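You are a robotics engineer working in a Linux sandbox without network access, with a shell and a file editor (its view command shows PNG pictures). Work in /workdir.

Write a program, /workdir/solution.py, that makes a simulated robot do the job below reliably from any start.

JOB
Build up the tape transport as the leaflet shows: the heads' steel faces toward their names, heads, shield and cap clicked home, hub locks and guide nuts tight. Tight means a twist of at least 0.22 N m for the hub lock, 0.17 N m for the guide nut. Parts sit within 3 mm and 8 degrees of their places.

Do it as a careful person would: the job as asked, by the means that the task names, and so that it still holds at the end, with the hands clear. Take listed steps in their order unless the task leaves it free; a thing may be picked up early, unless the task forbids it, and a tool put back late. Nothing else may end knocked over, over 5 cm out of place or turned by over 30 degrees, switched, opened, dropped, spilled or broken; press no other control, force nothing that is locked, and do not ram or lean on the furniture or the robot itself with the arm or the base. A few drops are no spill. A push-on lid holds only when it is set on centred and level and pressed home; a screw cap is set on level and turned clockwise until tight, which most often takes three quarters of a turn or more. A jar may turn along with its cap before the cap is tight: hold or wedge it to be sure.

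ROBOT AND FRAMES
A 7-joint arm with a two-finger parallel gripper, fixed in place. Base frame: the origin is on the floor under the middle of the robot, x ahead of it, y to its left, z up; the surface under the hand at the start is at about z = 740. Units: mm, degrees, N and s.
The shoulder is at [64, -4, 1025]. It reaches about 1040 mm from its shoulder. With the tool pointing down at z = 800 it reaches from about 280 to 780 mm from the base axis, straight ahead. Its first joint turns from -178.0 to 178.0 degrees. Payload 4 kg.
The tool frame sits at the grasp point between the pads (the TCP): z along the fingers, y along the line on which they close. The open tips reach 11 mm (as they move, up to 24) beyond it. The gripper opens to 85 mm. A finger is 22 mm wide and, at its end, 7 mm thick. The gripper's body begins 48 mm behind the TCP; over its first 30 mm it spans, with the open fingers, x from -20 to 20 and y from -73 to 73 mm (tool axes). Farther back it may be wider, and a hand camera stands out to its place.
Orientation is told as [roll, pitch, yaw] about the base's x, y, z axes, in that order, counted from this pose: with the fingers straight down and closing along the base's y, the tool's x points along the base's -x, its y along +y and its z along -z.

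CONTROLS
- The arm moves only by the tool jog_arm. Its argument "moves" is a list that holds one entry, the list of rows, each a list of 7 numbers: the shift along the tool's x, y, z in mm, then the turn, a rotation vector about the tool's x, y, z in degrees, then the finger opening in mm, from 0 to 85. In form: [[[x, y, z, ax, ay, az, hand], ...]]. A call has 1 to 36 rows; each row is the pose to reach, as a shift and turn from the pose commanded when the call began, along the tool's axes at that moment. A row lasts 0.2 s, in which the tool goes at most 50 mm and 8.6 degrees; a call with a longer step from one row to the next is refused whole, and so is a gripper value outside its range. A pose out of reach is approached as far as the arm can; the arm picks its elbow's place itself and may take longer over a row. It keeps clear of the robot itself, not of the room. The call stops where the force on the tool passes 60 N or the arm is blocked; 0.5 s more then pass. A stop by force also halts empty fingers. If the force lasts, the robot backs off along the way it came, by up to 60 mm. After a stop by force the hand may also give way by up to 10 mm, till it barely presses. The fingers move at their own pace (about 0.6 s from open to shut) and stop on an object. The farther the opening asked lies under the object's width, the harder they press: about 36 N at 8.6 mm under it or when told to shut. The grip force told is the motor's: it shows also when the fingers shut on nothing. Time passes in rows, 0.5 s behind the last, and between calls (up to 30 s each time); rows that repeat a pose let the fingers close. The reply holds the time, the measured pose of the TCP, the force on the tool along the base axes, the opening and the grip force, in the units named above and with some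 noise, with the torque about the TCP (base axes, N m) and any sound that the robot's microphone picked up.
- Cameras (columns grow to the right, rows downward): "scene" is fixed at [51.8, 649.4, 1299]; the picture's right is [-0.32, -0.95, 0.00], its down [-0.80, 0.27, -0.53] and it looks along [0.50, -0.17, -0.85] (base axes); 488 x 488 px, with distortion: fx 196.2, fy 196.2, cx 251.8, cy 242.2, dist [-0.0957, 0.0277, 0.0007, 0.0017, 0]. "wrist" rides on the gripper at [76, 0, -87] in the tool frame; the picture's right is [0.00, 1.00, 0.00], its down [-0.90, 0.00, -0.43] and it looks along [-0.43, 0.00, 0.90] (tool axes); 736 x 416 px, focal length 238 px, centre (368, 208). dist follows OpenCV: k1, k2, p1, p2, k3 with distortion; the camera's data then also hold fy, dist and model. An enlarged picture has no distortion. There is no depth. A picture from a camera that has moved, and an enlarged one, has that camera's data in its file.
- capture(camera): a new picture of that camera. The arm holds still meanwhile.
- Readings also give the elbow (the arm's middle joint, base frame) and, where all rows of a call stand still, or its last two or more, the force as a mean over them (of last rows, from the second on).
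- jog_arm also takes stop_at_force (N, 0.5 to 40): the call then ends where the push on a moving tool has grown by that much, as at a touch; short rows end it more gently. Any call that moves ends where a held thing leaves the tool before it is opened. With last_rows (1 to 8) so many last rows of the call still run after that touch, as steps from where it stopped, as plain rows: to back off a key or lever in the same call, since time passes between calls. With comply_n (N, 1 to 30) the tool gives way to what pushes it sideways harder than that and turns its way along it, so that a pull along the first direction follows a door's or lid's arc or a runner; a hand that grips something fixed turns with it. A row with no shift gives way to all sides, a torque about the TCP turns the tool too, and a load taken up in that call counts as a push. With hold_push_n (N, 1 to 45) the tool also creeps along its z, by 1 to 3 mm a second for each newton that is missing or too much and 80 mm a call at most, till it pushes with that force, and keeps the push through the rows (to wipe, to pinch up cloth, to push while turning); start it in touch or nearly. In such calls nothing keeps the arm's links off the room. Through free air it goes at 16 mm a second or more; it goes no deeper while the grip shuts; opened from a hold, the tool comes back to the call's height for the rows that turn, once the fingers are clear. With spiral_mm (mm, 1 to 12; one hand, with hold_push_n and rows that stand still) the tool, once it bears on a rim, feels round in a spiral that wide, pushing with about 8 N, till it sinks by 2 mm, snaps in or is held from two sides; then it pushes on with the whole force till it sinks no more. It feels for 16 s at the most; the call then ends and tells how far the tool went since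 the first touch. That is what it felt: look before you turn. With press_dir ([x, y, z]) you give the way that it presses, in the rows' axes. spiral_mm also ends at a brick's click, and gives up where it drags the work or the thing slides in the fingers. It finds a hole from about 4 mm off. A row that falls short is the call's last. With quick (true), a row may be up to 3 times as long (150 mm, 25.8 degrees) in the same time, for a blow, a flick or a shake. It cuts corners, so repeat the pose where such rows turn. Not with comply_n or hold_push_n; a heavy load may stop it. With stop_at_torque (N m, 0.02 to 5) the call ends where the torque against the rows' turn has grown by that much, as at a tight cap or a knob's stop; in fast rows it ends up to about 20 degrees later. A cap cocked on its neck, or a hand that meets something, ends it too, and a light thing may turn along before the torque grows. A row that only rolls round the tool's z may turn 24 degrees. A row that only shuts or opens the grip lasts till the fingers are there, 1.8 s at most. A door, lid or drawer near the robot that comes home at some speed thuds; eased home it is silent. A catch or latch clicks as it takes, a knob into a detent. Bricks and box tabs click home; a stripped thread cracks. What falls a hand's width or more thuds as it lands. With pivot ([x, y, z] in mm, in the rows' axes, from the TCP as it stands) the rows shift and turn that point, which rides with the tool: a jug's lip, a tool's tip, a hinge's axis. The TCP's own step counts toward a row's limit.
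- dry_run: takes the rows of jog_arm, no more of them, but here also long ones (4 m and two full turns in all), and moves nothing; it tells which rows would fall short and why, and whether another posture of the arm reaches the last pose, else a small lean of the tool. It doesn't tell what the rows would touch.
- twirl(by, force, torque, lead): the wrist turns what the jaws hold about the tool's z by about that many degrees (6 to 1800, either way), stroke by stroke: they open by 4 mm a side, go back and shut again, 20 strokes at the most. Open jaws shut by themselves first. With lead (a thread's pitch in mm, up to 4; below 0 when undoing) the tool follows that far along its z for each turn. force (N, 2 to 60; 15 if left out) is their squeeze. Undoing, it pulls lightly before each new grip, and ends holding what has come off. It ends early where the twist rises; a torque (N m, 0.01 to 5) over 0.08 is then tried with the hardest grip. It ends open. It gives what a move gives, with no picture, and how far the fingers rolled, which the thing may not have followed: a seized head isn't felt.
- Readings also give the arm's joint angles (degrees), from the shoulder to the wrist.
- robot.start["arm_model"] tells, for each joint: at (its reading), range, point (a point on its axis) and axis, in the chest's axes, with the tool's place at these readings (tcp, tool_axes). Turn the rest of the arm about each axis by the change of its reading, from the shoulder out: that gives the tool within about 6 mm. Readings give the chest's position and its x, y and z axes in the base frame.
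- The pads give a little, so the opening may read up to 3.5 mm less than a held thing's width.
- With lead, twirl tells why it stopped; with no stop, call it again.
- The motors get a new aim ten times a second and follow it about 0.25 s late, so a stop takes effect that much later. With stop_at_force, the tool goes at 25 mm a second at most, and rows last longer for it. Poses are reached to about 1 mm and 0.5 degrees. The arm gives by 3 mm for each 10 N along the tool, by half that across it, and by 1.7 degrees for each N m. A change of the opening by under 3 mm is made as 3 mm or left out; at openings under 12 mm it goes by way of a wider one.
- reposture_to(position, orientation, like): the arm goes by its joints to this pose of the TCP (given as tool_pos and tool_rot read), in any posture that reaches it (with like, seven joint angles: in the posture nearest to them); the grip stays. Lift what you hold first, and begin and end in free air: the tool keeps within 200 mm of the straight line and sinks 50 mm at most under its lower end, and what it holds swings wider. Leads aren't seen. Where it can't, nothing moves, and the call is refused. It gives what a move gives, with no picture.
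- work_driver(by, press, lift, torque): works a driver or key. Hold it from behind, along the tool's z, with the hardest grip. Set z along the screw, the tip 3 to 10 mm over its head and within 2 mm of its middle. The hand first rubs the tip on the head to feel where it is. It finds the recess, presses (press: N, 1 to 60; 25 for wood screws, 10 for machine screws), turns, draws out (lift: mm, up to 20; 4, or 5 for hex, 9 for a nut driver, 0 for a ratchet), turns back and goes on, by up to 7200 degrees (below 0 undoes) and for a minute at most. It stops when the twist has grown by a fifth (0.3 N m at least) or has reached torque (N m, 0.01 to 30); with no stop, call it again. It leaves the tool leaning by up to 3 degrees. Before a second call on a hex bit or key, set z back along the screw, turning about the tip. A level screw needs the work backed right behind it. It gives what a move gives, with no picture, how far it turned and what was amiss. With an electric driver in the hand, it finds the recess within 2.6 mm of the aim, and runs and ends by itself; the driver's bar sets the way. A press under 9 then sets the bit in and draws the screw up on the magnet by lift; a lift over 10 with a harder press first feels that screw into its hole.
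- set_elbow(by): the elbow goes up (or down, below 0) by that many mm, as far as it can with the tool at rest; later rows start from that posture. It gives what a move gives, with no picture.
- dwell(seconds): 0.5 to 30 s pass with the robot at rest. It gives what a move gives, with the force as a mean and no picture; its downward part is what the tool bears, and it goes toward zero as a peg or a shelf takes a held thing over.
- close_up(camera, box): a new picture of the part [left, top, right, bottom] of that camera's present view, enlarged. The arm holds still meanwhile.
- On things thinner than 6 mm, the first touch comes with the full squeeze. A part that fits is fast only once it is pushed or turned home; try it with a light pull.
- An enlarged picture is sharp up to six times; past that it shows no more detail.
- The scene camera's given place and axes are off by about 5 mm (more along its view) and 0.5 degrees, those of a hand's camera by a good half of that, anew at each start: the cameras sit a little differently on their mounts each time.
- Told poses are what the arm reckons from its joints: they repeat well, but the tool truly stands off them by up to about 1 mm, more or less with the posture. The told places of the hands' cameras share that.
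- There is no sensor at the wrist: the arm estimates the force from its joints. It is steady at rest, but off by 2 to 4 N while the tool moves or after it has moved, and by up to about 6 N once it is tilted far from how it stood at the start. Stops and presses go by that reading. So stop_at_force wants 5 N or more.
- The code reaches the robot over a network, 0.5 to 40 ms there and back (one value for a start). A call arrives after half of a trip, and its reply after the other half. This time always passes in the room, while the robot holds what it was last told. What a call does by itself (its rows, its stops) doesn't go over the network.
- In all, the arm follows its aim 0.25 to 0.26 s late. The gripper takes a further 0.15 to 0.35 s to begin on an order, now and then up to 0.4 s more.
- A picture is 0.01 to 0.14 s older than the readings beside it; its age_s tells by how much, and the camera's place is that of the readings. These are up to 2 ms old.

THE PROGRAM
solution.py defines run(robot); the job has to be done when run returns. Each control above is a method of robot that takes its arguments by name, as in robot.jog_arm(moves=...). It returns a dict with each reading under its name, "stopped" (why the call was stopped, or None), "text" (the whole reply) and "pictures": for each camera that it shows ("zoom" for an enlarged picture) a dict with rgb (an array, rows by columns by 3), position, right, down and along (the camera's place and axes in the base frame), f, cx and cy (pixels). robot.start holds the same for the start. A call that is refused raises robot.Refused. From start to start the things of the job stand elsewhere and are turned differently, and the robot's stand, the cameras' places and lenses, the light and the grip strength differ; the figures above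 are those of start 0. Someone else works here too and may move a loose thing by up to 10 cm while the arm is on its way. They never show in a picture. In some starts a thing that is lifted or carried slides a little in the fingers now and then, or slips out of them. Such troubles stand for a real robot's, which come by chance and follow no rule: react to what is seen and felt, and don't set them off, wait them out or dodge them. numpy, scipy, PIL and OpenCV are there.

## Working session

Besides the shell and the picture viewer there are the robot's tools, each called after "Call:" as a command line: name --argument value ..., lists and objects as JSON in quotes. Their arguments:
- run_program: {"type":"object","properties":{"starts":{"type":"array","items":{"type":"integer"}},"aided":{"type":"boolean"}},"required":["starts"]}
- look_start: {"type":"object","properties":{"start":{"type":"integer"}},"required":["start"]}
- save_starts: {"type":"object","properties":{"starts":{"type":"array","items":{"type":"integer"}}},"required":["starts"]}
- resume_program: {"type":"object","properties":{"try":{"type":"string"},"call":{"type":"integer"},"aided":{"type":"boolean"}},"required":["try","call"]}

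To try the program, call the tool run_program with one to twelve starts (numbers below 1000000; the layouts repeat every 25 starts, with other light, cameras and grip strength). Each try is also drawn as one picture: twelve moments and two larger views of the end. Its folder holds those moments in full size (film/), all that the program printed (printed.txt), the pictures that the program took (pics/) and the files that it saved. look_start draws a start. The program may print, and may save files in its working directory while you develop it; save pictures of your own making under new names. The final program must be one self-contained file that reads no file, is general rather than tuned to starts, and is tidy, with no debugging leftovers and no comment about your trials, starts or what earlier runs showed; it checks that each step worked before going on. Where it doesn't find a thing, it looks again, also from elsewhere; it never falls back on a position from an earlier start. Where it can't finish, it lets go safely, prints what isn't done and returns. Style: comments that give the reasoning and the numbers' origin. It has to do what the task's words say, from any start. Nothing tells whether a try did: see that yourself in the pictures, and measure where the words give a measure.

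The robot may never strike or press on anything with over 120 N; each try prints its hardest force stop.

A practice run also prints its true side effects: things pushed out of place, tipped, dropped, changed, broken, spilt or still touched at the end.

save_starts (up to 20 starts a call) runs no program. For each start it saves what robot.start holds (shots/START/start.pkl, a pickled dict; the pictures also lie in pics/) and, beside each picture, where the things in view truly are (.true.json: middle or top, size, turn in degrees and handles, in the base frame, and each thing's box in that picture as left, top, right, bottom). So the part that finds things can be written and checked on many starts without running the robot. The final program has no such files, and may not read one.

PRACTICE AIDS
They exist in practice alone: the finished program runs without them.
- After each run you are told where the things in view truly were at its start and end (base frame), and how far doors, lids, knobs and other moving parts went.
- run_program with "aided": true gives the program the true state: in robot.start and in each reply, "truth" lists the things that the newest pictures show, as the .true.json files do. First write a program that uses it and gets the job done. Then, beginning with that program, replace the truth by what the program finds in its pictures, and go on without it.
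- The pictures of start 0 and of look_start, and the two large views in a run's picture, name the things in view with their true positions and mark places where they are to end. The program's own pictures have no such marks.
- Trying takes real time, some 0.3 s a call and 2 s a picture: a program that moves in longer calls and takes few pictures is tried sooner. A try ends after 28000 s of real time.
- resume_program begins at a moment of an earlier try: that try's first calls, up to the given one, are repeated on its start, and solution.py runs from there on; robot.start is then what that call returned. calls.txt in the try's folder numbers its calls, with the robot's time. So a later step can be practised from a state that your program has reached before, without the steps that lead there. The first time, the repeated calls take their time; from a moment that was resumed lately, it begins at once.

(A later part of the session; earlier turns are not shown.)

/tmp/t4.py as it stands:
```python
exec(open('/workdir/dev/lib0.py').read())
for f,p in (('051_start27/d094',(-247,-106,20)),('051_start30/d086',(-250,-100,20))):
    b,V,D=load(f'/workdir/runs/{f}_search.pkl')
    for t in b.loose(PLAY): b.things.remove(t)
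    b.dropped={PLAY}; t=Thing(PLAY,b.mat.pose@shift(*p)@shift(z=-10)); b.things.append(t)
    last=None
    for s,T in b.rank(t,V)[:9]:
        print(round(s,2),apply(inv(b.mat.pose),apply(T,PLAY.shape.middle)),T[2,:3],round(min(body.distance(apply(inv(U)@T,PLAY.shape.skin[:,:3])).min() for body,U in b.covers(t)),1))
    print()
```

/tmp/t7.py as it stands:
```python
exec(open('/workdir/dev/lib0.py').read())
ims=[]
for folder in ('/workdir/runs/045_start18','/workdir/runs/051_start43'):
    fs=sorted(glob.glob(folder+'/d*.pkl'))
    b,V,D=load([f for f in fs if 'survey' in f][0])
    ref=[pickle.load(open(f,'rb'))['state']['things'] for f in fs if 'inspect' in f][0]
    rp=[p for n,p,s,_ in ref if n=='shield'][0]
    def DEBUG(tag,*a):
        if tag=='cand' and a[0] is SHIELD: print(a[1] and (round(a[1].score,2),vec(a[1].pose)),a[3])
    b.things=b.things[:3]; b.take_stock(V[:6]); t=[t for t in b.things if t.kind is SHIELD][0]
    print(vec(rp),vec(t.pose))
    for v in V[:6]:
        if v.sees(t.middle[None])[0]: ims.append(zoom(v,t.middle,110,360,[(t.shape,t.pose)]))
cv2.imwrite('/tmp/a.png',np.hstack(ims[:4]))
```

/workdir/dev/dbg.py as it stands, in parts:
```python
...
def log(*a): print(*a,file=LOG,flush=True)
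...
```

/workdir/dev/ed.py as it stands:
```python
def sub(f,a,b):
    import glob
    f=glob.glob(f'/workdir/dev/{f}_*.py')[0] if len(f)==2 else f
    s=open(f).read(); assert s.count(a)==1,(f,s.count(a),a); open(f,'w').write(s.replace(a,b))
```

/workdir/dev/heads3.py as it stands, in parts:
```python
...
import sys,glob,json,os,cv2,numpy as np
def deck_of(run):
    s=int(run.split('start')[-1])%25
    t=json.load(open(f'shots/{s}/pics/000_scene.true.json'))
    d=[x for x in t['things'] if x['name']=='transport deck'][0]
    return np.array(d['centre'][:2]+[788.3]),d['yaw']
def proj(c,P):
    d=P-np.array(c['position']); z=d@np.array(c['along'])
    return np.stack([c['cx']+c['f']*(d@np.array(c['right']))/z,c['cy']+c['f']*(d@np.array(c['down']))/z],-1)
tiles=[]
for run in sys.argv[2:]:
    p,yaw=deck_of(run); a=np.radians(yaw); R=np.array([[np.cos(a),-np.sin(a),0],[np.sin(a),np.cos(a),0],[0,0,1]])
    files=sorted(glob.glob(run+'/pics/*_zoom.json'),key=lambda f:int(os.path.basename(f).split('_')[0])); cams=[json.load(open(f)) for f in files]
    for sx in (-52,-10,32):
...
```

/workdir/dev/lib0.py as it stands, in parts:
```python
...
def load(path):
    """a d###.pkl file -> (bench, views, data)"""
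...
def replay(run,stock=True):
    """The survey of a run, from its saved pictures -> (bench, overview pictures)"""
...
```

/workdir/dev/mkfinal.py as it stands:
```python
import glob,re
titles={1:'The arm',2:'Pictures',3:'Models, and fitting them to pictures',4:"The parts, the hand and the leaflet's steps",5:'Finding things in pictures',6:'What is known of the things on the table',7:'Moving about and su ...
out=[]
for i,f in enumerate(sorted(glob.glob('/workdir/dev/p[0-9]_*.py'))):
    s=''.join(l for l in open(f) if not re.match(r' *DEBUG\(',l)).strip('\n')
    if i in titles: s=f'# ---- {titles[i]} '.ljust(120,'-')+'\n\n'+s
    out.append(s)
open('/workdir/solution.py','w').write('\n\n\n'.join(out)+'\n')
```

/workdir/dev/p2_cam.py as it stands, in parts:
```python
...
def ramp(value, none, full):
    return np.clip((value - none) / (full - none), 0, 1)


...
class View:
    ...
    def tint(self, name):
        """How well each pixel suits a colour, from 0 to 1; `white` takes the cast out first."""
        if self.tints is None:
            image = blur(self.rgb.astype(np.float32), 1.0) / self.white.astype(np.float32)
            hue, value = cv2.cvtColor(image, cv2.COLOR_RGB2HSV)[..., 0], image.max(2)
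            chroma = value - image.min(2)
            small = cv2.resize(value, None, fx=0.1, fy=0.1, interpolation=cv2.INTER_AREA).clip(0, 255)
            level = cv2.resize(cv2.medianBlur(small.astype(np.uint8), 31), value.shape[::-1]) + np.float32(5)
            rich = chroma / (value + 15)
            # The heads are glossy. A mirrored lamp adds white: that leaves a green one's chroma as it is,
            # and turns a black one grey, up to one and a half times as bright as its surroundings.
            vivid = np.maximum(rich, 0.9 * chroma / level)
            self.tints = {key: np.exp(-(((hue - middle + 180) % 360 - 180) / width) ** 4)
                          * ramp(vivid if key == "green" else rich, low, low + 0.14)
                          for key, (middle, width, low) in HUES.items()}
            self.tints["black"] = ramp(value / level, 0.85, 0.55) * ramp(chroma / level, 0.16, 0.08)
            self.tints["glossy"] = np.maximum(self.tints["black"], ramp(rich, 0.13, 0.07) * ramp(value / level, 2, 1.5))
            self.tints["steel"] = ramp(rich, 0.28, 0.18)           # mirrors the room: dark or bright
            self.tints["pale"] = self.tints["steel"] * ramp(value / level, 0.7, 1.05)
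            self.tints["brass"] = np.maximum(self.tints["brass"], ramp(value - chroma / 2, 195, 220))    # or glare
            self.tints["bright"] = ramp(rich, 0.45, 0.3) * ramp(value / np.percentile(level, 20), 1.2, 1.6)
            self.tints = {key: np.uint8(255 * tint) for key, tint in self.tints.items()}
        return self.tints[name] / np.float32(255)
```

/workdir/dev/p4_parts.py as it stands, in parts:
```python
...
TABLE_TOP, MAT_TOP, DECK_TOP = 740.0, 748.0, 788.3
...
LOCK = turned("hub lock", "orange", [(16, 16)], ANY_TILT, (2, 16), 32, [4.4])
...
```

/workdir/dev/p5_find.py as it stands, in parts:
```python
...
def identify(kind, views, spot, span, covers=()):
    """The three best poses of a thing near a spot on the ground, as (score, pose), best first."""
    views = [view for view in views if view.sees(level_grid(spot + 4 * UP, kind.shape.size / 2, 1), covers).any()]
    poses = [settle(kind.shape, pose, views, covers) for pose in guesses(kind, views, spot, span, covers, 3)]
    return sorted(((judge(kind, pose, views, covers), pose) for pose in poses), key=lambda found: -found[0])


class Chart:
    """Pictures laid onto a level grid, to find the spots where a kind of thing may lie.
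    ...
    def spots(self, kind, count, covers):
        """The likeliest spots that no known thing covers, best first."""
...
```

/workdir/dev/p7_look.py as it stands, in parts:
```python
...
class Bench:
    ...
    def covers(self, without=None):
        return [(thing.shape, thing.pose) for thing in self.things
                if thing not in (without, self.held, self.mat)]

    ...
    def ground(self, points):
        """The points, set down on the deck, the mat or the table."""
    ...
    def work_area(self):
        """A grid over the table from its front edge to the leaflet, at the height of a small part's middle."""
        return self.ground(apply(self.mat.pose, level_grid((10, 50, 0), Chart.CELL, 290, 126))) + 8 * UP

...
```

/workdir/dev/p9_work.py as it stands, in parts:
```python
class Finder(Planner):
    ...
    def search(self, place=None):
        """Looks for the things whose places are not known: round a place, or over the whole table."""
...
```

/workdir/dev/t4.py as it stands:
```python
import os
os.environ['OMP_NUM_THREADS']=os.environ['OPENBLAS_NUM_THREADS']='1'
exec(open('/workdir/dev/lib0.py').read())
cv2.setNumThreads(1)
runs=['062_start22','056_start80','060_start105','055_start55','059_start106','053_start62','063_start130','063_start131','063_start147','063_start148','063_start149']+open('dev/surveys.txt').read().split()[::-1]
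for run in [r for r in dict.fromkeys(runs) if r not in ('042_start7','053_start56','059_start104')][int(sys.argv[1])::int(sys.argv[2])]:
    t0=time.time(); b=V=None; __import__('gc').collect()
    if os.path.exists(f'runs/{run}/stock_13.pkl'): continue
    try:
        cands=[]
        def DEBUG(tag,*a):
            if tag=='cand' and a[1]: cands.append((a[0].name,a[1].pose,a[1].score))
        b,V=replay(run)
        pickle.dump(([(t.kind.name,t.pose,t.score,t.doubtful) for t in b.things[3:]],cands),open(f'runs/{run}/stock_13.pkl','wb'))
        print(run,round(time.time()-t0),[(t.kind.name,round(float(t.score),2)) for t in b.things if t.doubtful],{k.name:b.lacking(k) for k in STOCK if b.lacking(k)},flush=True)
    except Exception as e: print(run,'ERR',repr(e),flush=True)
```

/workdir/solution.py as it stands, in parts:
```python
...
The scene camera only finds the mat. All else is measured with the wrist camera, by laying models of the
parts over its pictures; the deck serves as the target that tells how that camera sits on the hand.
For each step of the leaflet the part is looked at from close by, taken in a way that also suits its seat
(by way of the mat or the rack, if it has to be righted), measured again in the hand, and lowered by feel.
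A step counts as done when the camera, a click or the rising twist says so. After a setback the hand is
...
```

```bash
cd /workdir; cat > dev/k.py <<'EOF'
import glob,re,collections,numpy as np
S=collections.defaultdict(list)
for f in sorted(glob.glob('runs/0[56]*_start*/log.txt')):
    L=open(f).read().split('\n')
    for i,l in enumerate(L):
        m=re.match(r'([a-z ]+) inspect (\d) ([\d.]+) rival ([\d.]+) \(was ([\d.]+)\).*moved \[([^\]]*)\]',l)
        if m and np.linalg.norm([float(x) for x in m[6].split()][:2])<4: S[m[1]].append((float(m[3]),f.split('/')[1],re.search(r'd\d+',l)[0],m[2],m[5]))
for k,v in S.items(): print(k,len(v),np.percentile([a[0] for a in v],[2,10,50]).round(2),sorted(v)[:4])
EOF
python3 dev/k.py
```

```text
reel table 178 [0.63 0.68 0.74] [(0.12, '050_start35', 'd034', '2', '0.82'), (0.12, '052_start45', 'd026', '2', '0.73'), (0.6, '050_start35', 'd008', '2', '0.39'), (0.62, '054_start64', 'd007', '2', '0.75')]
hub adaptor 154 [0.54 0.59 0.67] [(0.51, '058_start2', 'd012', '2', '0.41'), (0.52, '053_start57', 'd017', '2', '0.59'), (0.53, '063_start129', 'd022', '2', '0.50'), (0.54, '058_start2', 'd017', '2', '0.45')]
hub lock 166 [0.61 0.67 0.76] [(0.54, '058_start2', 'd032', '2', '0.60'), (0.57, '058_start2', 'd043', '2', '0.76'), (0.6, '058_start2', 'd029', '2', '0.68'), (0.61, '056_start77', 'd030', '2', '0.75')]
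erase head 215 [0.29 0.51 0.6 ] [(0.15, '056_start75', 'd054', '4', '0.46'), (0.17, '056_start67', 'd053', '6', '0.44'), (0.19, '062_start22', 'd029', '2', '0.26'), (0.23, '056_start67', 'd046', '2', '0.69')]
play head 147 [0.44 0.53 0.6 ] [(0.12, '051_start27', 'd108', '2', '0.27'), (0.12, '051_start27', 'd134', '2', '0.25'), (0.18, '051_start27', 'd106', '2', '0.33'), (0.46, '063_start129', 'd058', '2', '0.50')]
shield 112 [0.48 0.65 0.74] [(0.19, '051_start28', 'd096', '4', '0.40'), (0.25, '051_start28', 'd084', '2', '0.38'), (0.48, '054_start64', 'd081', '2', '0.78'), (0.5, '054_start64', 'd083', '2', '0.48')]
guide flange 232 [0.6  0.67 0.74] [(0.22, '056_start77', 'd081', '2', '0.47'), (0.53, '063_start129', 'd099', '2', '0.66'), (0.58, '053_start54', 'd245', '2', '0.61'), (0.59, '053_start54', 'd242', '2', '0.48')]
guide sleeve 124 [0.19 0.64 0.82] [(0.0, '054_start55', 'd147', '2', '0.34'), (0.08, '054_start55', 'd129', '2', '0.46'), (0.19, '054_start55', 'd117', '2', '0.61'), (0.19, '054_start55', 'd125', '2', '0.35')]
guide nut 103 [0.22 0.54 0.69] [(0.17, '054_start79', 'd142', '2', '0.76'), (0.21, '051_start42', 'd125', '2', '0.66'), (0.22, '054_start79', 'd147', '2', '0.78'), (0.27, '051_start33', 'd129', '2', '0.66')]
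pinch roller 48 [0.6 0.7 0.8] [(0.56, '053_start63', 'd160', '2', '0.67'), (0.6, '056_start69', 'd135', '2', '0.50'), (0.68, '063_start129', 'd118', '2', '0.60'), (0.68, '063_start129', 'd121', '2', '0.78')]
cap 94 [0.51 0.62 0.68] [(0.09, '054_start87', 'd176', '2', '0.78'), (0.09, '054_start91', 'd151', '2', '0.75'), (0.58, '063_start131', 'd005', '2', '0.43'), (0.6, '054_start81', 'd171', '2', '0.47')]
record head 168 [0.43 0.56 0.63] [(0.18, '056_start67', 'd106', '2', '0.52'), (0.18, '056_start67', 'd122', '2', '0.54'), (0.18, '056_start67', 'd138', '2', '0.53'), (0.43, '053_start54', 'd072', '2', '0.39')]
```

```bash
cd /workdir; pkill -f t4.py; cat > dev/x.py <<'EOF'
exec(open('/workdir/dev/ed.py').read())
sub('p2','''            self.tints["bright"] =''','''            overexposed = self.tints["wood"] * ramp(self.rgb[..., 0], 230, 248)       # orange then pales to that colour
            self.tints["orange"] = np.maximum(self.tints["orange"], overexposed)
            self.tints["bright"] =''')
sub('p2','''ramp(self.rgb[..., 0], 230, 248)''','''ramp(image[..., 0] * self.white[0], 230, 248)''')
sub('p2','''            overexposed = self.tints["wood"] * ramp(image[..., 0] * self.white[0], 230, 248)       # orange then pales to that colour
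''','''            overexposed = self.tints["wood"] * ramp(image[..., 0] * self.white[0], 230, 248)       # orange pales so
''')
EOF
python3 dev/x.py; cat > dev/k.py <<'EOF'
exec(open('/workdir/dev/lib0.py').read())
import gc
for run in '053_start62 056_start76 059_start113 051_start33 045_start29 051_start30 043_start13 060_start100 060_start22'.split():
    b,V=replay(run,False); lay=int(run.split('start')[1])%25
    grid=b.work_area(); ch=Chart(V,grid,~(grid[...,2]>MAT_TOP+20),1.0)
    print(run,[round(float(max([s for s,_ in identify(LOCK,V,b.ground(p),12,b.covers())],default=0)),2) for p in ch.spots(LOCK,6,b.covers())]); gc.collect()
EOF
python3 dev/k.py; cat view/t4_?.txt | grep -v "{}"; python3 dev/t7.py | head -12
```

```text
053_start62 [0.81, 0.57]
056_start76 [0.79, 0.68, 0.2, 0.1, 0.09]
059_start113 [0.67, 0.71, 0.1]
051_start33 [0.71, 0.88, 0.3, 0.17, 0.21]
045_start29 [0.72, 0.68]
051_start30 [0.73, 0.75, 0.12, 0.11, 0.13]
043_start13 [0.66, 0.72]
060_start100 [0.52, 0.66]
060_start22 [0.72, 0.75]
063_start149 118 [('cap', 0.58), ('erase head', 0.47), ('guide flange', 0.5)] {'play head': 1}
053_start62 70 [('cap', 0.56), ('guide sleeve', 0.55)] {'hub lock': 1}
063_start148 109 [('record head', 0.44)] {'play head': 1}
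12 053_start62 [] {'hub lock': 1}
23 063_start148 [] {'play head': 1}
24 063_start149 [] {'play head': 1}
17 surveys
rack true [0.02 0.24 0.69 0.81] false [0.09 0.21 0.29 0.36]
shield true [0.36 0.38 0.41 0.68] false [0.2  0.21 0.24 0.25]
reel table true [0.54 0.61 0.69 0.75] false [0.27 0.28 0.28 0.31]
hub adaptor true [0.46 0.52 0.57 0.6 ] false [0.12 0.12 0.19 0.21]
pinch roller true [0.62 0.65 0.73 0.8 ] false [0.34 0.37 0.4  0.46]
hub lock true [0.17 0.41 0.64 0.73] false [0.12 0.12 0.14 0.14]
guide nut true [0.57 0.59 0.64 0.73] false [0.35 0.36 0.36 0.37]
guide sleeve true [0.46 0.51 0.55 0.66] false [0.68 0.69 0.7  0.72]
```

```bash
cd /workdir; cat > dev/x.py <<'EOF'
exec(open('/workdir/dev/ed.py').read())
sub('p0','''parts over its pictures; the deck serves as the target that tells how that camera sits on the hand.
''','''parts over its pictures; the deck serves as the target that tells how that camera sits on the hand.
What an overview of the table leaves in doubt or doesn't show is then looked for from close by, the rack included.
''')
EOF
python3 dev/x.py; python3 dev/mkfinal.py; python3 -m py_compile solution.py; awk 'length>120{print FILENAME": "FNR": "length}' solution.py; grep -n -i "debug\|pickle\|open(\|trial\|start [0-9]" solution.py; python3 -m pyflakes solution.py 2>&1 | head; wc solution.py; cp solution.py dev/bak/solution_ctx13b.py; mkdir -p dev/bak13; cp dev/p?_*.py dev/bak13/; pgrep -fa t4.py
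```

```text
python3.13: No module named pyflakes
  2081  14727 114495 solution.py
```

Call:
run_program --starts '[132,133,134,135,136,137,138,139,140,141]'

```text
start 132: the program ran to its end; ended at 2036 s after 663 calls; force stops 0; side effects: none; picture: runs/064_start132/film.png
truly, at the start (base frame, mm): transport deck middle [424.0, 410.0, 794.0], turned -45.0 degrees; reel table middle [311.0, 658.0, 758.0], turned -45.0 degrees; hub adaptor middle [226.0, 770.0, 763.0], turned 6.0 degrees; guide flange middle [108.0, 764.0, 744.0], turned -126.0 degrees; guide flange middle [214.0, 631.0, 752.0], turned -45.0 degrees; guide sleeve middle [180.0, 559.0, 756.0], turned -87.0 degrees; reel table middle [672.0, 297.0, 758.0], turned -45.0 degrees; hub adaptor middle [839.0, 218.0, 762.0], turned -143.0 degrees; guide flange middle [757.0, 374.0, 744.0], turned 67.0 degrees; guide flange middle [743.0, 235.0, 752.0], turned -135.0 degrees; guide sleeve middle [784.0, 109.0, 748.0], turned -108.0 degrees; pinch roller middle [747.0, 32.0, 748.0], turned -80.0 degrees; hub lock middle [189.0, 677.0, 756.0], turned 138.0 degrees; guide nut middle [126.0, 658.0, 754.0], turned -20.0 degrees; hub lock middle [694.0, 168.0, 756.0], turned 103.0 degrees; guide nut middle [671.0, 57.0, 754.0], turned -156.0 degrees
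truly, at the end (base frame, mm): transport deck middle [425.0, 410.0, 794.0], turned -45.0 degrees; reel table middle [401.0, 528.0, 801.0], turned -60.0 degrees; hub adaptor middle [401.0, 528.0, 812.0], turned -25.0 degrees; guide flange middle [284.0, 479.0, 820.0], turned -126.0 degrees; guide flange middle [285.0, 480.0, 796.0], turned -60.0 degrees; guide sleeve middle [284.0, 480.0, 808.0], turned -102.0 degrees; reel table middle [542.0, 386.0, 801.0], turned -30.0 degrees; hub adaptor middle [542.0, 386.0, 812.0], turned -74.0 degrees; guide flange middle [494.0, 270.0, 820.0], turned 31.0 degrees; guide flange middle [494.0, 270.0, 796.0], turned -91.0 degrees; pinch roller middle [416.0, 286.0, 801.0], turned -34.0 degrees; hub lock middle [400.0, 528.0, 835.0], turned 116.0 degrees; guide nut middle [285.0, 480.0, 830.0], turned -71.0 degrees; hub lock middle [542.0, 386.0, 835.0], turned 117.0 degrees; guide nut middle [494.0, 270.0, 830.0], turned -145.0 degrees; green play head middle [426.0, 366.0, 803.0], turned -46.0 degrees
Setback: the hub adaptor slipped out
Setback: the play head slipped out
All parts are fitted.

start 133: the program ran to its end; ended at 1905 s after 647 calls; force stops 0; side effects: none; picture: runs/064_start133/film.png
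truly, at the start (base frame, mm): transport deck middle [495.0, 269.0, 794.0], turned -45.0 degrees; reel table middle [382.0, 516.0, 758.0], turned -45.0 degrees; hub adaptor middle [267.0, 652.0, 763.0], turned 124.0 degrees; guide flange middle [321.0, 400.0, 752.0], turned 97.0 degrees; guide flange middle [284.0, 489.0, 752.0], turned -45.0 degrees; guide sleeve middle [209.0, 594.0, 756.0], turned -22.0 degrees; reel table middle [742.0, 156.0, 758.0], turned -45.0 degrees; hub adaptor middle [819.0, -119.0, 755.0], turned -131.0 degrees; guide flange middle [740.0, -149.0, 744.0], turned -133.0 degrees; guide flange middle [969.0, 44.0, 744.0], turned -154.0 degrees; guide sleeve middle [906.0, 64.0, 756.0], turned -153.0 degrees; pinch roller middle [649.0, 23.0, 756.0], turned -139.0 degrees; hub lock middle [230.0, 548.0, 756.0], turned -45.0 degrees; guide nut middle [220.0, 474.0, 754.0], turned -45.0 degrees; hub lock middle [815.0, 84.0, 756.0], turned -158.0 degrees; guide nut middle [862.0, -42.0, 746.0], turned 52.0 degrees
truly, at the end (base frame, mm): transport deck middle [495.0, 269.0, 794.0], turned -45.0 degrees; reel table middle [472.0, 386.0, 801.0], turned -60.0 degrees; hub adaptor middle [472.0, 386.0, 812.0], turned 95.0 degrees; guide flange middle [355.0, 338.0, 796.0], turned 22.0 degrees; guide flange middle [356.0, 338.0, 820.0], turned -60.0 degrees; reel table middle [613.0, 245.0, 801.0], turned -30.0 degrees; hub adaptor middle [613.0, 245.0, 812.0], turned -117.0 degrees; guide flange middle [565.0, 129.0, 796.0], turned -100.0 degrees; guide flange middle [565.0, 129.0, 820.0], turned 159.0 degrees; guide sleeve middle [565.0, 128.0, 808.0], turned 162.0 degrees; pinch roller middle [487.0, 145.0, 801.0], turned -124.0 degrees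; hub lock middle [471.0, 386.0, 835.0], turned -88.0 degrees; guide nut middle [355.0, 338.0, 830.0], turned -97.0 degrees; hub lock middle [613.0, 245.0, 835.0], turned -147.0 degrees; guide nut middle [565.0, 129.0, 830.0], turned 6.0 degrees; head shield middle [467.0, 255.0, 828.0], turned -45.0 degrees
All parts are fitted.

start 134: the program ran to its end; ended at 2099 s after 729 calls; force stops 0; side effects: none; picture: runs/064_start134/film.png
truly, at the start (base frame, mm): transport deck middle [423.0, 417.0, 794.0], turned 53.0 degrees; reel table middle [320.0, 684.0, 758.0], turned 106.0 degrees; hub adaptor middle [193.0, 776.0, 763.0], turned -45.0 degrees; guide flange middle [213.0, 593.0, 752.0], turned 139.0 degrees; reel table middle [636.0, 332.0, 758.0], turned -45.0 degrees; hub adaptor middle [844.0, 260.0, 755.0], turned 131.0 degrees; guide flange middle [611.0, 40.0, 751.0], turned -16.0 degrees; guide flange middle [708.0, 133.0, 750.0], turned -143.0 degrees; guide sleeve middle [611.0, 248.0, 756.0], turned -65.0 degrees; pinch roller middle [648.0, 203.0, 756.0], turned -168.0 degrees; hub lock middle [692.0, 277.0, 756.0], turned -28.0 degrees; guide nut middle [703.0, 54.0, 746.0], turned 122.0 degrees; red record head middle [97.0, 475.0, 750.0], turned -66.0 degrees; head shield middle [506.0, 133.0, 754.0], turned -19.0 degrees; roller cap middle [545.0, 277.0, 754.0], turned -96.0 degrees; green bench mat middle [385.0, 442.0, 749.0], turned -45.0 degrees
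truly, at the end (base frame, mm): transport deck middle [423.0, 417.0, 794.0], turned 53.0 degrees; reel table middle [311.0, 377.0, 801.0], turned 145.0 degrees; hub adaptor middle [311.0, 377.0, 812.0], turned -126.0 degrees; guide flange middle [552.0, 506.0, 796.0], turned 116.0 degrees; guide flange middle [552.0, 506.0, 820.0], turned 83.0 degrees; guide sleeve middle [551.0, 506.0, 808.0], turned 20.0 degrees; reel table middle [430.0, 537.0, 801.0], turned -22.0 degrees; hub adaptor middle [430.0, 537.0, 812.0], turned 139.0 degrees; guide flange middle [375.0, 269.0, 796.0], turned 62.0 degrees; guide flange middle [375.0, 269.0, 820.0], turned -140.0 degrees; guide sleeve middle [375.0, 269.0, 808.0], turned -58.0 degrees; pinch roller middle [547.0, 427.0, 801.0], turned -173.0 degrees; hub lock middle [430.0, 537.0, 835.0], turned -112.0 degrees; guide nut middle [552.0, 506.0, 830.0], turned -128.0 degrees; hub lock middle [310.0, 377.0, 835.0], turned -21.0 degrees; guide nut middle [375.0, 269.0, 830.0], turned 141.0 degrees
Setback: the fingers met something
All parts are fitted.

start 135: the program ran to its end; ended at 1799 s after 626 calls; force stops 0; side effects: none; picture: runs/064_start135/film.png
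truly, at the start (base frame, mm): transport deck middle [389.0, 375.0, 794.0], turned -45.0 degrees; reel table middle [276.0, 622.0, 758.0], turned -45.0 degrees; hub adaptor middle [193.0, 705.0, 763.0], turned -45.0 degrees; guide flange middle [183.0, 489.0, 752.0], turned 52.0 degrees; guide flange middle [218.0, 570.0, 752.0], turned -41.0 degrees; guide sleeve middle [25.0, 605.0, 756.0], turned -154.0 degrees; reel table middle [690.0, 315.0, 756.0], turned 54.0 degrees; hub adaptor middle [774.0, 216.0, 762.0], turned 14.0 degrees; guide flange middle [563.0, 180.0, 752.0], turned 155.0 degrees; guide flange middle [668.0, -20.0, 744.0], turned -144.0 degrees; guide sleeve middle [549.0, 114.0, 756.0], turned -24.0 degrees; pinch roller middle [821.0, 117.0, 748.0], turned 19.0 degrees; hub lock middle [93.0, 653.0, 756.0], turned -125.0 degrees; guide nut middle [141.0, 561.0, 754.0], turned 49.0 degrees; hub lock middle [629.0, 239.0, 756.0], turned 52.0 degrees; guide nut middle [625.0, 140.0, 754.0], turned -66.0 degrees
truly, at the end (base frame, mm): transport deck middle [389.0, 375.0, 794.0], turned -45.0 degrees; reel table middle [365.0, 492.0, 801.0], turned -60.0 degrees; hub adaptor middle [365.0, 493.0, 812.0], turned -60.0 degrees; guide flange middle [250.0, 445.0, 796.0], turned 21.0 degrees; guide flange middle [249.0, 445.0, 820.0], turned -56.0 degrees; reel table middle [507.0, 351.0, 801.0], turned 68.0 degrees; hub adaptor middle [506.0, 351.0, 812.0], turned 72.0 degrees; guide flange middle [459.0, 235.0, 796.0], turned 167.0 degrees; guide flange middle [458.0, 236.0, 820.0], turned -114.0 degrees; guide sleeve middle [459.0, 235.0, 808.0], turned -8.0 degrees; pinch roller middle [380.0, 251.0, 801.0], turned 94.0 degrees; hub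 lock middle [365.0, 493.0, 835.0], turned -97.0 degrees; guide nut middle [249.0, 444.0, 830.0], turned 13.0 degrees; hub lock middle [506.0, 351.0, 835.0], turned 100.0 degrees; guide nut middle [458.0, 235.0, 830.0], turned -70.0 degrees; head shield middle [361.0, 361.0, 828.0], turned 135.0 degrees
Setback: the hub lock has moved
Setback: the hub lock is not where it was
All parts are fitted.

start 136: the program ran to its end; ended at 1939 s after 668 calls; force stops 0; side effects: none; picture: runs/064_start136/film.png
truly, at the start (base frame, mm): transport deck middle [416.0, 344.0, 794.0], turned 44.0 degrees; reel table middle [310.0, 644.0, 758.0], turned -43.0 degrees; hub adaptor middle [193.0, 705.0, 763.0], turned -45.0 degrees; guide flange middle [221.0, 524.0, 752.0], turned 111.0 degrees; guide flange middle [161.0, 605.0, 752.0], turned 23.0 degrees; guide sleeve middle [23.0, 588.0, 756.0], turned 30.0 degrees; reel table middle [636.0, 262.0, 758.0], turned -45.0 degrees; hub adaptor middle [774.0, 113.0, 761.0], turned -139.0 degrees; guide flange middle [635.0, -55.0, 744.0], turned 123.0 degrees; guide flange middle [689.0, 179.0, 752.0], turned -9.0 degrees; guide sleeve middle [633.0, 120.0, 756.0], turned 10.0 degrees; pinch roller middle [590.0, 171.0, 756.0], turned 6.0 degrees; hub lock middle [121.0, 738.0, 754.0], turned -133.0 degrees; guide nut middle [103.0, 624.0, 754.0], turned -134.0 degrees; hub lock middle [730.0, 21.0, 748.0], turned 157.0 degrees; guide nut middle [674.0, -10.0, 746.0], turned -10.0 degrees
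truly, at the end (base frame, mm): transport deck middle [417.0, 345.0, 794.0], turned 44.0 degrees; reel table middle [299.0, 323.0, 801.0], turned -59.0 degrees; hub adaptor middle [299.0, 323.0, 812.0], turned -136.0 degrees; guide flange middle [346.0, 206.0, 796.0], turned 65.0 degrees; guide flange middle [558.0, 412.0, 820.0], turned -9.0 degrees; reel table middle [442.0, 462.0, 801.0], turned -31.0 degrees; hub adaptor middle [442.0, 462.0, 812.0], turned -95.0 degrees; guide flange middle [345.0, 206.0, 820.0], turned 152.0 degrees; guide flange middle [558.0, 412.0, 796.0], turned 19.0 degrees; guide sleeve middle [346.0, 206.0, 808.0], turned 26.0 degrees; pinch roller middle [541.0, 334.0, 801.0], turned -10.0 degrees; hub lock middle [299.0, 323.0, 835.0], turned 88.0 degrees; guide nut middle [558.0, 412.0, 830.0], turned 117.0 degrees; hub lock middle [443.0, 462.0, 835.0], turned -178.0 degrees; guide nut middle [345.0, 206.0, 830.0], turned 0.0 degrees; head shield middle [430.0, 316.0, 828.0], turned -136.0 degrees
All parts are fitted.

start 137: the program ran to its end; ended at 1970 s after 725 calls; force stops 0; side effects: none; picture: runs/064_start137/film.png
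truly, at the start (base frame, mm): transport deck middle [528.0, 83.0, 791.0], turned 178.0 degrees; reel table middle [585.0, 395.0, 758.0], turned -90.0 degrees; hub adaptor middle [590.0, 540.0, 763.0], turned -43.0 degrees; guide flange middle [464.0, 370.0, 752.0], turned 39.0 degrees; guide flange middle [365.0, 587.0, 750.0], turned -35.0 degrees; guide sleeve middle [458.0, 430.0, 756.0], turned 84.0 degrees; reel table middle [585.0, -115.0, 758.0], turned -90.0 degrees; hub adaptor middle [646.0, -302.0, 761.0], turned -129.0 degrees; guide flange middle [715.0, -87.0, 744.0], turned -149.0 degrees; guide flange middle [506.0, -352.0, 744.0], turned -53.0 degrees; guide sleeve middle [592.0, -207.0, 756.0], turned -160.0 degrees; pinch roller middle [425.0, -347.0, 748.0], turned -146.0 degrees; hub lock middle [501.0, 488.0, 756.0], turned -140.0 degrees; guide nut middle [421.0, 469.0, 754.0], turned -162.0 degrees; hub lock middle [435.0, -193.0, 756.0], turned 17.0 degrees; guide nut middle [543.0, -200.0, 754.0], turned 98.0 degrees
truly, at the end (base frame, mm): transport deck middle [529.0, 83.0, 791.0], turned 178.0 degrees; reel table middle [428.0, 20.0, 800.0], turned -122.0 degrees; hub adaptor middle [428.0, 20.0, 811.0], turned -15.0 degrees; guide flange middle [383.0, 137.0, 796.0], turned 7.0 degrees; guide flange middle [384.0, 138.0, 820.0], turned -175.0 degrees; reel table middle [627.0, 14.0, 795.0], turned -76.0 degrees; hub adaptor middle [628.0, 14.0, 806.0], turned -84.0 degrees; guide flange middle [678.0, 129.0, 789.0], turned -121.0 degrees; guide flange middle [679.0, 129.0, 813.0], turned -1.0 degrees; guide sleeve middle [679.0, 129.0, 801.0], turned -132.0 degrees; pinch roller middle [451.0, 179.0, 799.0], turned -44.0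 degrees; hub lock middle [429.0, 20.0, 834.0], turned 159.0 degrees; guide nut middle [384.0, 137.0, 830.0], turned 143.0 degrees; hub lock middle [628.0, 14.0, 829.0], turned 32.0 degrees; guide nut middle [680.0, 129.0, 824.0], turned 105.0 degrees; black erase head middle [583.0, 112.0, 799.0], turned 178.0 degrees
Setback: the play head has moved
All parts are fitted.

start 138: the program ran to its end; ended at 1930 s after 662 calls; force stops 0; side effects: none; picture: runs/064_start138/film.png
truly, at the start (base frame, mm): transport deck middle [520.0, 366.0, 794.0], turned -42.0 degrees; reel table middle [382.0, 587.0, 758.0], turned -45.0 degrees; hub adaptor middle [307.0, 688.0, 763.0], turned -102.0 degrees; guide flange middle [307.0, 467.0, 752.0], turned -150.0 degrees; guide flange middle [272.0, 579.0, 752.0], turned -71.0 degrees; guide sleeve middle [133.0, 598.0, 756.0], turned 152.0 degrees; reel table middle [794.0, 265.0, 758.0], turned 43.0 degrees; hub adaptor middle [825.0, 144.0, 763.0], turned -45.0 degrees; guide flange middle [657.0, 127.0, 752.0], turned -174.0 degrees; guide flange middle [914.0, 63.0, 744.0], turned 56.0 degrees; guide sleeve middle [891.0, 178.0, 752.0], turned 137.0 degrees; pinch roller middle [761.0, -24.0, 755.0], turned -178.0 degrees; hub lock middle [113.0, 553.0, 756.0], turned -57.0 degrees; guide nut middle [199.0, 647.0, 754.0], turned -165.0 degrees; hub lock middle [736.0, 178.0, 756.0], turned -15.0 degrees; guide nut middle [822.0, -40.0, 746.0], turned -16.0 degrees
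truly, at the end (base frame, mm): transport deck middle [521.0, 367.0, 794.0], turned -42.0 degrees; reel table middle [639.0, 348.0, 801.0], turned -71.0 degrees; hub adaptor middle [491.0, 482.0, 812.0], turned -129.0 degrees; guide flange middle [378.0, 428.0, 820.0], turned -98.0 degrees; reel table middle [491.0, 482.0, 801.0], turned 17.0 degrees; hub adaptor middle [639.0, 348.0, 812.0], turned -27.0 degrees; guide flange middle [598.0, 231.0, 796.0], turned -172.0 degrees; guide flange middle [598.0, 230.0, 820.0], turned 127.0 degrees; guide sleeve middle [598.0, 231.0, 808.0], turned -136.0 degrees; pinch roller middle [519.0, 241.0, 801.0], turned -76.0 degrees; hub lock middle [491.0, 483.0, 835.0], turned -109.0 degrees; guide nut middle [377.0, 428.0, 830.0], turned 145.0 degrees; hub lock middle [639.0, 349.0, 835.0], turned -13.0 degrees; guide nut middle [597.0, 230.0, 830.0], turned 11.0 degrees; head shield middle [493.0, 351.0, 828.0], turned -42.0 degrees; roller cap middle [519.0, 242.0, 816.0], turned 149.0 degrees
Setback: the reel table slipped out
Setback: the reel table has moved
Setback: the reel table is not where it was
Setback: the guide flange slipped out
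All parts are fitted.

start 139: the program ran to its end; ended at 1932 s after 683 calls; force stops 0; side effects: none; picture: runs/064_start139/film.png
truly, at the start (base frame, mm): transport deck middle [334.0, -349.0, 794.0], turned -135.0 degrees; reel table middle [622.0, -276.0, 758.0], turned -135.0 degrees; hub adaptor middle [747.0, -188.0, 763.0], turned 176.0 degrees; guide flange middle [546.0, -228.0, 752.0], turned -135.0 degrees; guide flange middle [638.0, -42.0, 752.0], turned -133.0 degrees; guide sleeve middle [602.0, -73.0, 756.0], turned 38.0 degrees; reel table middle [262.0, -636.0, 758.0], turned -135.0 degrees; hub adaptor middle [149.0, -861.0, 755.0], turned 142.0 degrees; guide flange middle [360.0, -650.0, 744.0], turned -36.0 degrees; guide flange middle [-18.0, -689.0, 744.0], turned -152.0 degrees; guide sleeve middle [131.0, -602.0, 756.0], turned 61.0 degrees; pinch roller middle [229.0, -799.0, 748.0], turned -135.0 degrees; hub lock middle [690.0, -71.0, 753.0], turned -75.0 degrees; guide nut middle [523.0, -171.0, 754.0], turned 85.0 degrees; hub lock middle [175.0, -711.0, 756.0], turned 163.0 degrees; guide nut middle [253.0, -744.0, 751.0], turned -167.0 degrees
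truly, at the end (base frame, mm): transport deck middle [334.0, -349.0, 794.0], turned -135.0 degrees; reel table middle [451.0, -325.0, 801.0], turned 133.0 degrees; hub adaptor middle [452.0, -325.0, 812.0], turned 88.0 degrees; guide flange middle [403.0, -210.0, 796.0], turned -111.0 degrees; guide flange middle [403.0, -209.0, 820.0], turned -176.0 degrees; reel table middle [310.0, -467.0, 801.0], turned -120.0 degrees; hub adaptor middle [310.0, -467.0, 812.0], turned 117.0 degrees; guide flange middle [193.0, -419.0, 796.0], turned -45.0 degrees; guide flange middle [194.0, -419.0, 820.0], turned 156.0 degrees; pinch roller middle [209.0, -341.0, 801.0], turned 120.0 degrees; hub lock middle [451.0, -325.0, 835.0], turned -134.0 degrees; guide nut middle [403.0, -209.0, 830.0], turned 64.0 degrees; hub lock middle [310.0, -467.0, 835.0], turned 170.0 degrees; guide nut middle [194.0, -419.0, 830.0], turned 76.0 degrees; black erase head middle [348.0, -291.0, 803.0], turned -135.0 degrees; red record head middle [319.0, -321.0, 803.0], turned -135.0 degrees
Setback: the reel table slipped out
Setback: the hub adaptor is not where it was
All parts are fitted.

start 140: the program ran to its end; ended at 1879 s after 643 calls; force stops 0; side effects: none; picture: runs/064_start140/film.png
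truly, at the start (base frame, mm): transport deck middle [424.0, 410.0, 794.0], turned -45.0 degrees; reel table middle [346.0, 677.0, 758.0], turned 39.0 degrees; hub adaptor middle [204.0, 788.0, 763.0], turned -56.0 degrees; guide flange middle [233.0, 530.0, 752.0], turned -15.0 degrees; guide flange middle [19.0, 633.0, 750.0], turned -14.0 degrees; guide sleeve middle [236.0, 604.0, 756.0], turned 69.0 degrees; reel table middle [672.0, 297.0, 758.0], turned -45.0 degrees; hub adaptor middle [806.0, 274.0, 760.0], turned 116.0 degrees; guide flange middle [595.0, 249.0, 752.0], turned -45.0 degrees; guide flange middle [666.0, 78.0, 752.0], turned -85.0 degrees; guide sleeve middle [584.0, 170.0, 756.0], turned -157.0 degrees; pinch roller middle [733.0, 5.0, 748.0], turned 81.0 degrees; hub lock middle [129.0, 709.0, 756.0], turned 46.0 degrees; guide nut middle [115.0, 656.0, 754.0], turned 74.0 degrees; hub lock middle [747.0, 153.0, 756.0], turned 134.0 degrees; guide nut middle [741.0, 349.0, 746.0], turned -141.0 degrees
truly, at the end (base frame, mm): transport deck middle [425.0, 410.0, 794.0], turned -45.0 degrees; reel table middle [401.0, 528.0, 801.0], turned 39.0 degrees; hub adaptor middle [401.0, 528.0, 812.0], turned -116.0 degrees; guide flange middle [285.0, 480.0, 820.0], turned 74.0 degrees; reel table middle [542.0, 387.0, 801.0], turned -30.0 degrees; hub adaptor middle [542.0, 387.0, 812.0], turned 97.0 degrees; guide flange middle [494.0, 271.0, 796.0], turned -45.0 degrees; guide flange middle [494.0, 271.0, 820.0], turned -55.0 degrees; guide sleeve middle [494.0, 271.0, 808.0], turned -144.0 degrees; pinch roller middle [416.0, 286.0, 801.0], turned 126.0 degrees; hub lock middle [400.0, 528.0, 835.0], turned -27.0 degrees; guide nut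 middle [285.0, 480.0, 830.0], turned 32.0 degrees; hub lock middle [542.0, 386.0, 835.0], turned 144.0 degrees; guide nut middle [494.0, 271.0, 830.0], turned 153.0 degrees; head shield middle [396.0, 396.0, 828.0], turned 135.0 degrees; roller cap middle [416.0, 286.0, 816.0], turned 88.0 degrees
Setback: the play head slipped out
All parts are fitted.

start 141: the program ran to its end; ended at 1989 s after 692 calls; force stops 0; side effects: none; picture: runs/064_start141/film.png
truly, at the start (base frame, mm): transport deck middle [424.0, 339.0, 794.0], turned -45.0 degrees; reel table middle [311.0, 587.0, 758.0], turned -45.0 degrees; hub adaptor middle [230.0, 688.0, 763.0], turned -69.0 degrees; guide flange middle [231.0, 490.0, 752.0], turned -140.0 degrees; guide flange middle [213.0, 560.0, 752.0], turned -45.0 degrees; guide sleeve middle [82.0, 587.0, 756.0], turned -169.0 degrees; reel table middle [672.0, 226.0, 758.0], turned -45.0 degrees; hub adaptor middle [853.0, 189.0, 755.0], turned -22.0 degrees; guide flange middle [732.0, 315.0, 744.0], turned 130.0 degrees; guide flange middle [748.0, 47.0, 752.0], turned 33.0 degrees; guide sleeve middle [790.0, 57.0, 750.0], turned -143.0 degrees; pinch roller middle [625.0, 103.0, 756.0], turned -74.0 degrees; hub lock middle [114.0, 645.0, 756.0], turned 109.0 degrees; guide nut middle [141.0, 519.0, 754.0], turned -176.0 degrees; hub lock middle [677.0, 68.0, 756.0], turned -24.0 degrees; guide nut middle [723.0, -63.0, 746.0], turned -74.0 degrees
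truly, at the end (base frame, mm): transport deck middle [424.0, 340.0, 794.0], turned -45.0 degrees; reel table middle [401.0, 457.0, 801.0], turned -45.0 degrees; hub adaptor middle [401.0, 457.0, 812.0], turned -84.0 degrees; guide flange middle [285.0, 409.0, 820.0], turned -60.0 degrees; reel table middle [542.0, 316.0, 801.0], turned -30.0 degrees; hub adaptor middle [542.0, 316.0, 812.0], turned -52.0 degrees; guide flange middle [494.0, 200.0, 796.0], turned 176.0 degrees; guide flange middle [494.0, 200.0, 820.0], turned 62.0 degrees; guide sleeve middle [494.0, 200.0, 808.0], turned -89.0 degrees; pinch roller middle [416.0, 215.0, 801.0], turned -59.0 degrees; hub lock middle [400.0, 457.0, 835.0], turned 66.0 degrees; guide nut middle [284.0, 409.0, 830.0], turned 166.0 degrees; hub lock middle [542.0, 316.0, 835.0], turned -15.0 degrees; guide nut middle [494.0, 200.0, 830.0], turned -62.0 degrees; head shield middle [396.0, 326.0, 828.0], turned -45.0 degrees; roller cap middle [416.0, 215.0, 816.0], turned -59.0 degrees
Setback: the guide sleeve is not where it was
All parts are fitted.
```

```bash
cd /workdir; cmp solution.py dev/bak/solution_ctx13b.py && echo "solution.py = final build"; python3 dev/heads3.py view/a.png runs/064_*; ls runs/064_start134; grep -n "" runs/064_start134/calls.txt | head -3; grep -c twirl runs/064_*/calls.txt
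```

```text
solution.py = final build
calls.txt
film
film.png
pics
printed.txt
solution.py
1:1 0.0 s capture
2:2 6.8 s jog_arm
3:3 6.9 s close_up
runs/064_start132/calls.txt:10
runs/064_start133/calls.txt:10
runs/064_start134/calls.txt:10
runs/064_start135/calls.txt:10
runs/064_start136/calls.txt:10
runs/064_start137/calls.txt:10
runs/064_start138/calls.txt:10
runs/064_start139/calls.txt:10
runs/064_start140/calls.txt:10
runs/064_start141/calls.txt:10
```

View /workdir/view/a.png

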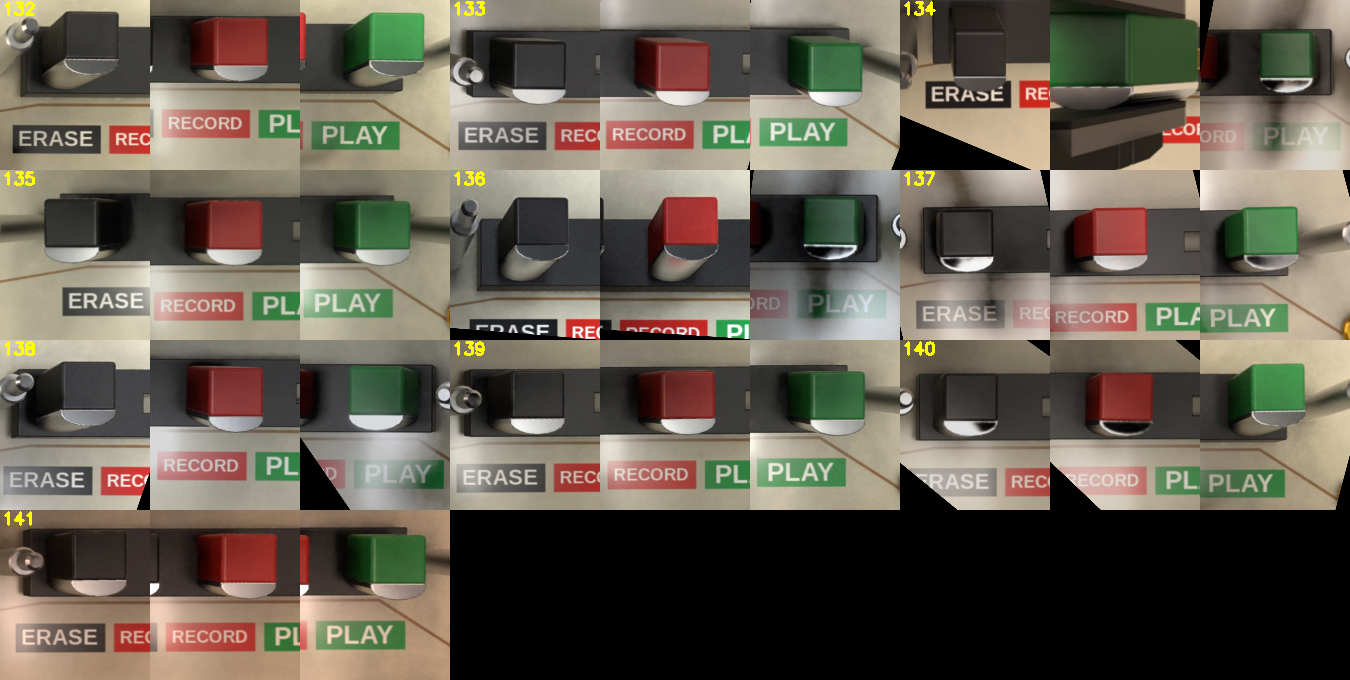

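```bash
cd /workdir; SX=-10 python3 dev/headcheck.py view/b.png runs/064_start134; ls runs/064_start134/film; python3 - <<'EOF'
import cv2
print(cv2.imread('/workdir/runs/064_start134/film.png').shape)
EOF
```

```text
runs/064_start134 ['411', '414', '465']
00_0s.png
01_60s.png
02_145s.png
03_189s.png
04_280s.png
05_393s.png
06_638s.png
07_893s.png
08_1233s.png
09_1445s.png
10_1750s.png
11_2099s.png
(1000, 1280, 3)
```

View /workdir/runs/064_start134/film.png

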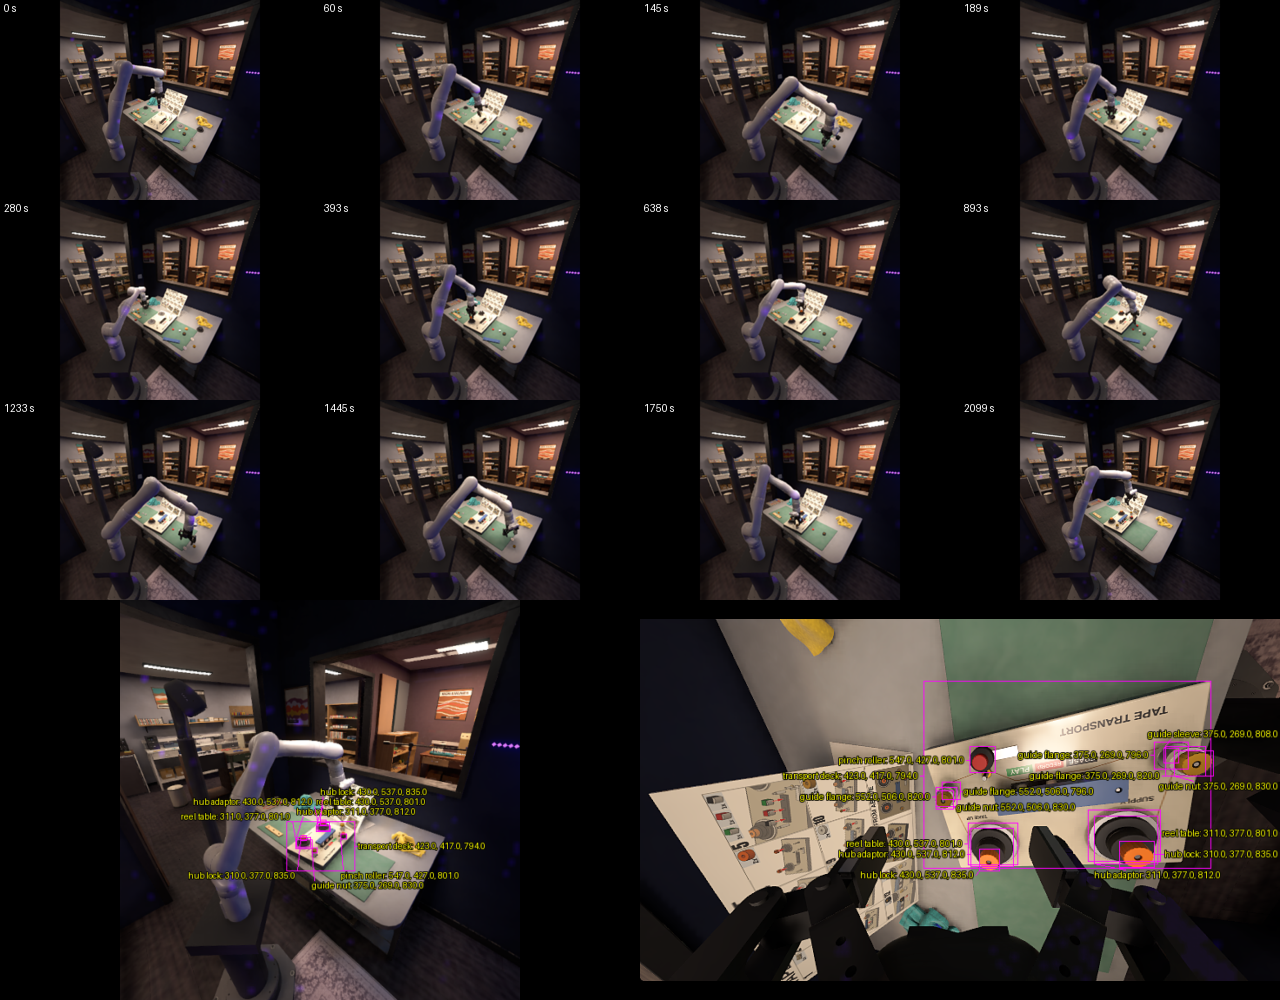

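```bash
cd /workdir; cat > dev/ends.py <<'EOF'
"""the last close looks at the shield and at the cap: ends.py out run_dirs..."""
import sys,glob,json,os,cv2,numpy as np
src=open('/workdir/dev/heads3.py').read(); exec(src[src.index('def deck_of'):src.index('tiles=[]')])
tiles=[]
for run in sys.argv[2:]:
    p,yaw=deck_of(run); a=np.radians(yaw); R=np.array([[np.cos(a),-np.sin(a),0],[np.sin(a),np.cos(a),0],[0,0,1]])
    files=sorted(glob.glob(run+'/pics/*_zoom.json'),key=lambda f:int(os.path.basename(f).split('_')[0])); cams=[json.load(open(f)) for f in files]
    for at,w in (((-10,-30,41),400),((82,-94,27),270)):
        hits=[f for f,c in zip(files,cams) if np.abs(proj(c,np.array(at,float)@R.T+p)-(368,208)).max()<30 and (c['f']>600 or w==400 and 285<c['f']<330)]
        t=np.zeros((226,400,3),np.uint8)
        if hits: t=cv2.imread(hits[-1][:-4]+'png'); t=cv2.resize(np.clip(t*(215/np.percentile(t,98)),0,255).astype(np.uint8),(400,226),interpolation=cv2.INTER_AREA)
        t=np.ascontiguousarray(t[:,200-w//2:200+w//2] if w==400 else t[:,110:290])
        if w==400: t=np.ascontiguousarray(t[:,50:350]); cv2.putText(t,run.split('start')[-1],(2,16),0,.6,(0,255,255),2)
        tiles.append(t)
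while len(tiles)%6: tiles.append(np.zeros_like(tiles[len(tiles)%2]))
cv2.imwrite(sys.argv[1],np.vstack([np.hstack(tiles[i:i+6]) for i in range(0,len(tiles),6)]))
EOF
python3 dev/ends.py view/a.png runs/064_*; python3 - <<'EOF'
import cv2,numpy as np
a=cv2.imread('/workdir/view/a.png'); r=[cv2.resize(cv2.imread(f'/workdir/runs/064_start134/pics/{n}_zoom.png'),(400,226),interpolation=cv2.INTER_AREA) for n in (411,414)]
a[-226:,600:1400]=np.hstack(r); cv2.imwrite('/workdir/view/a.png',a)
EOF
```

```text
(no output)
```

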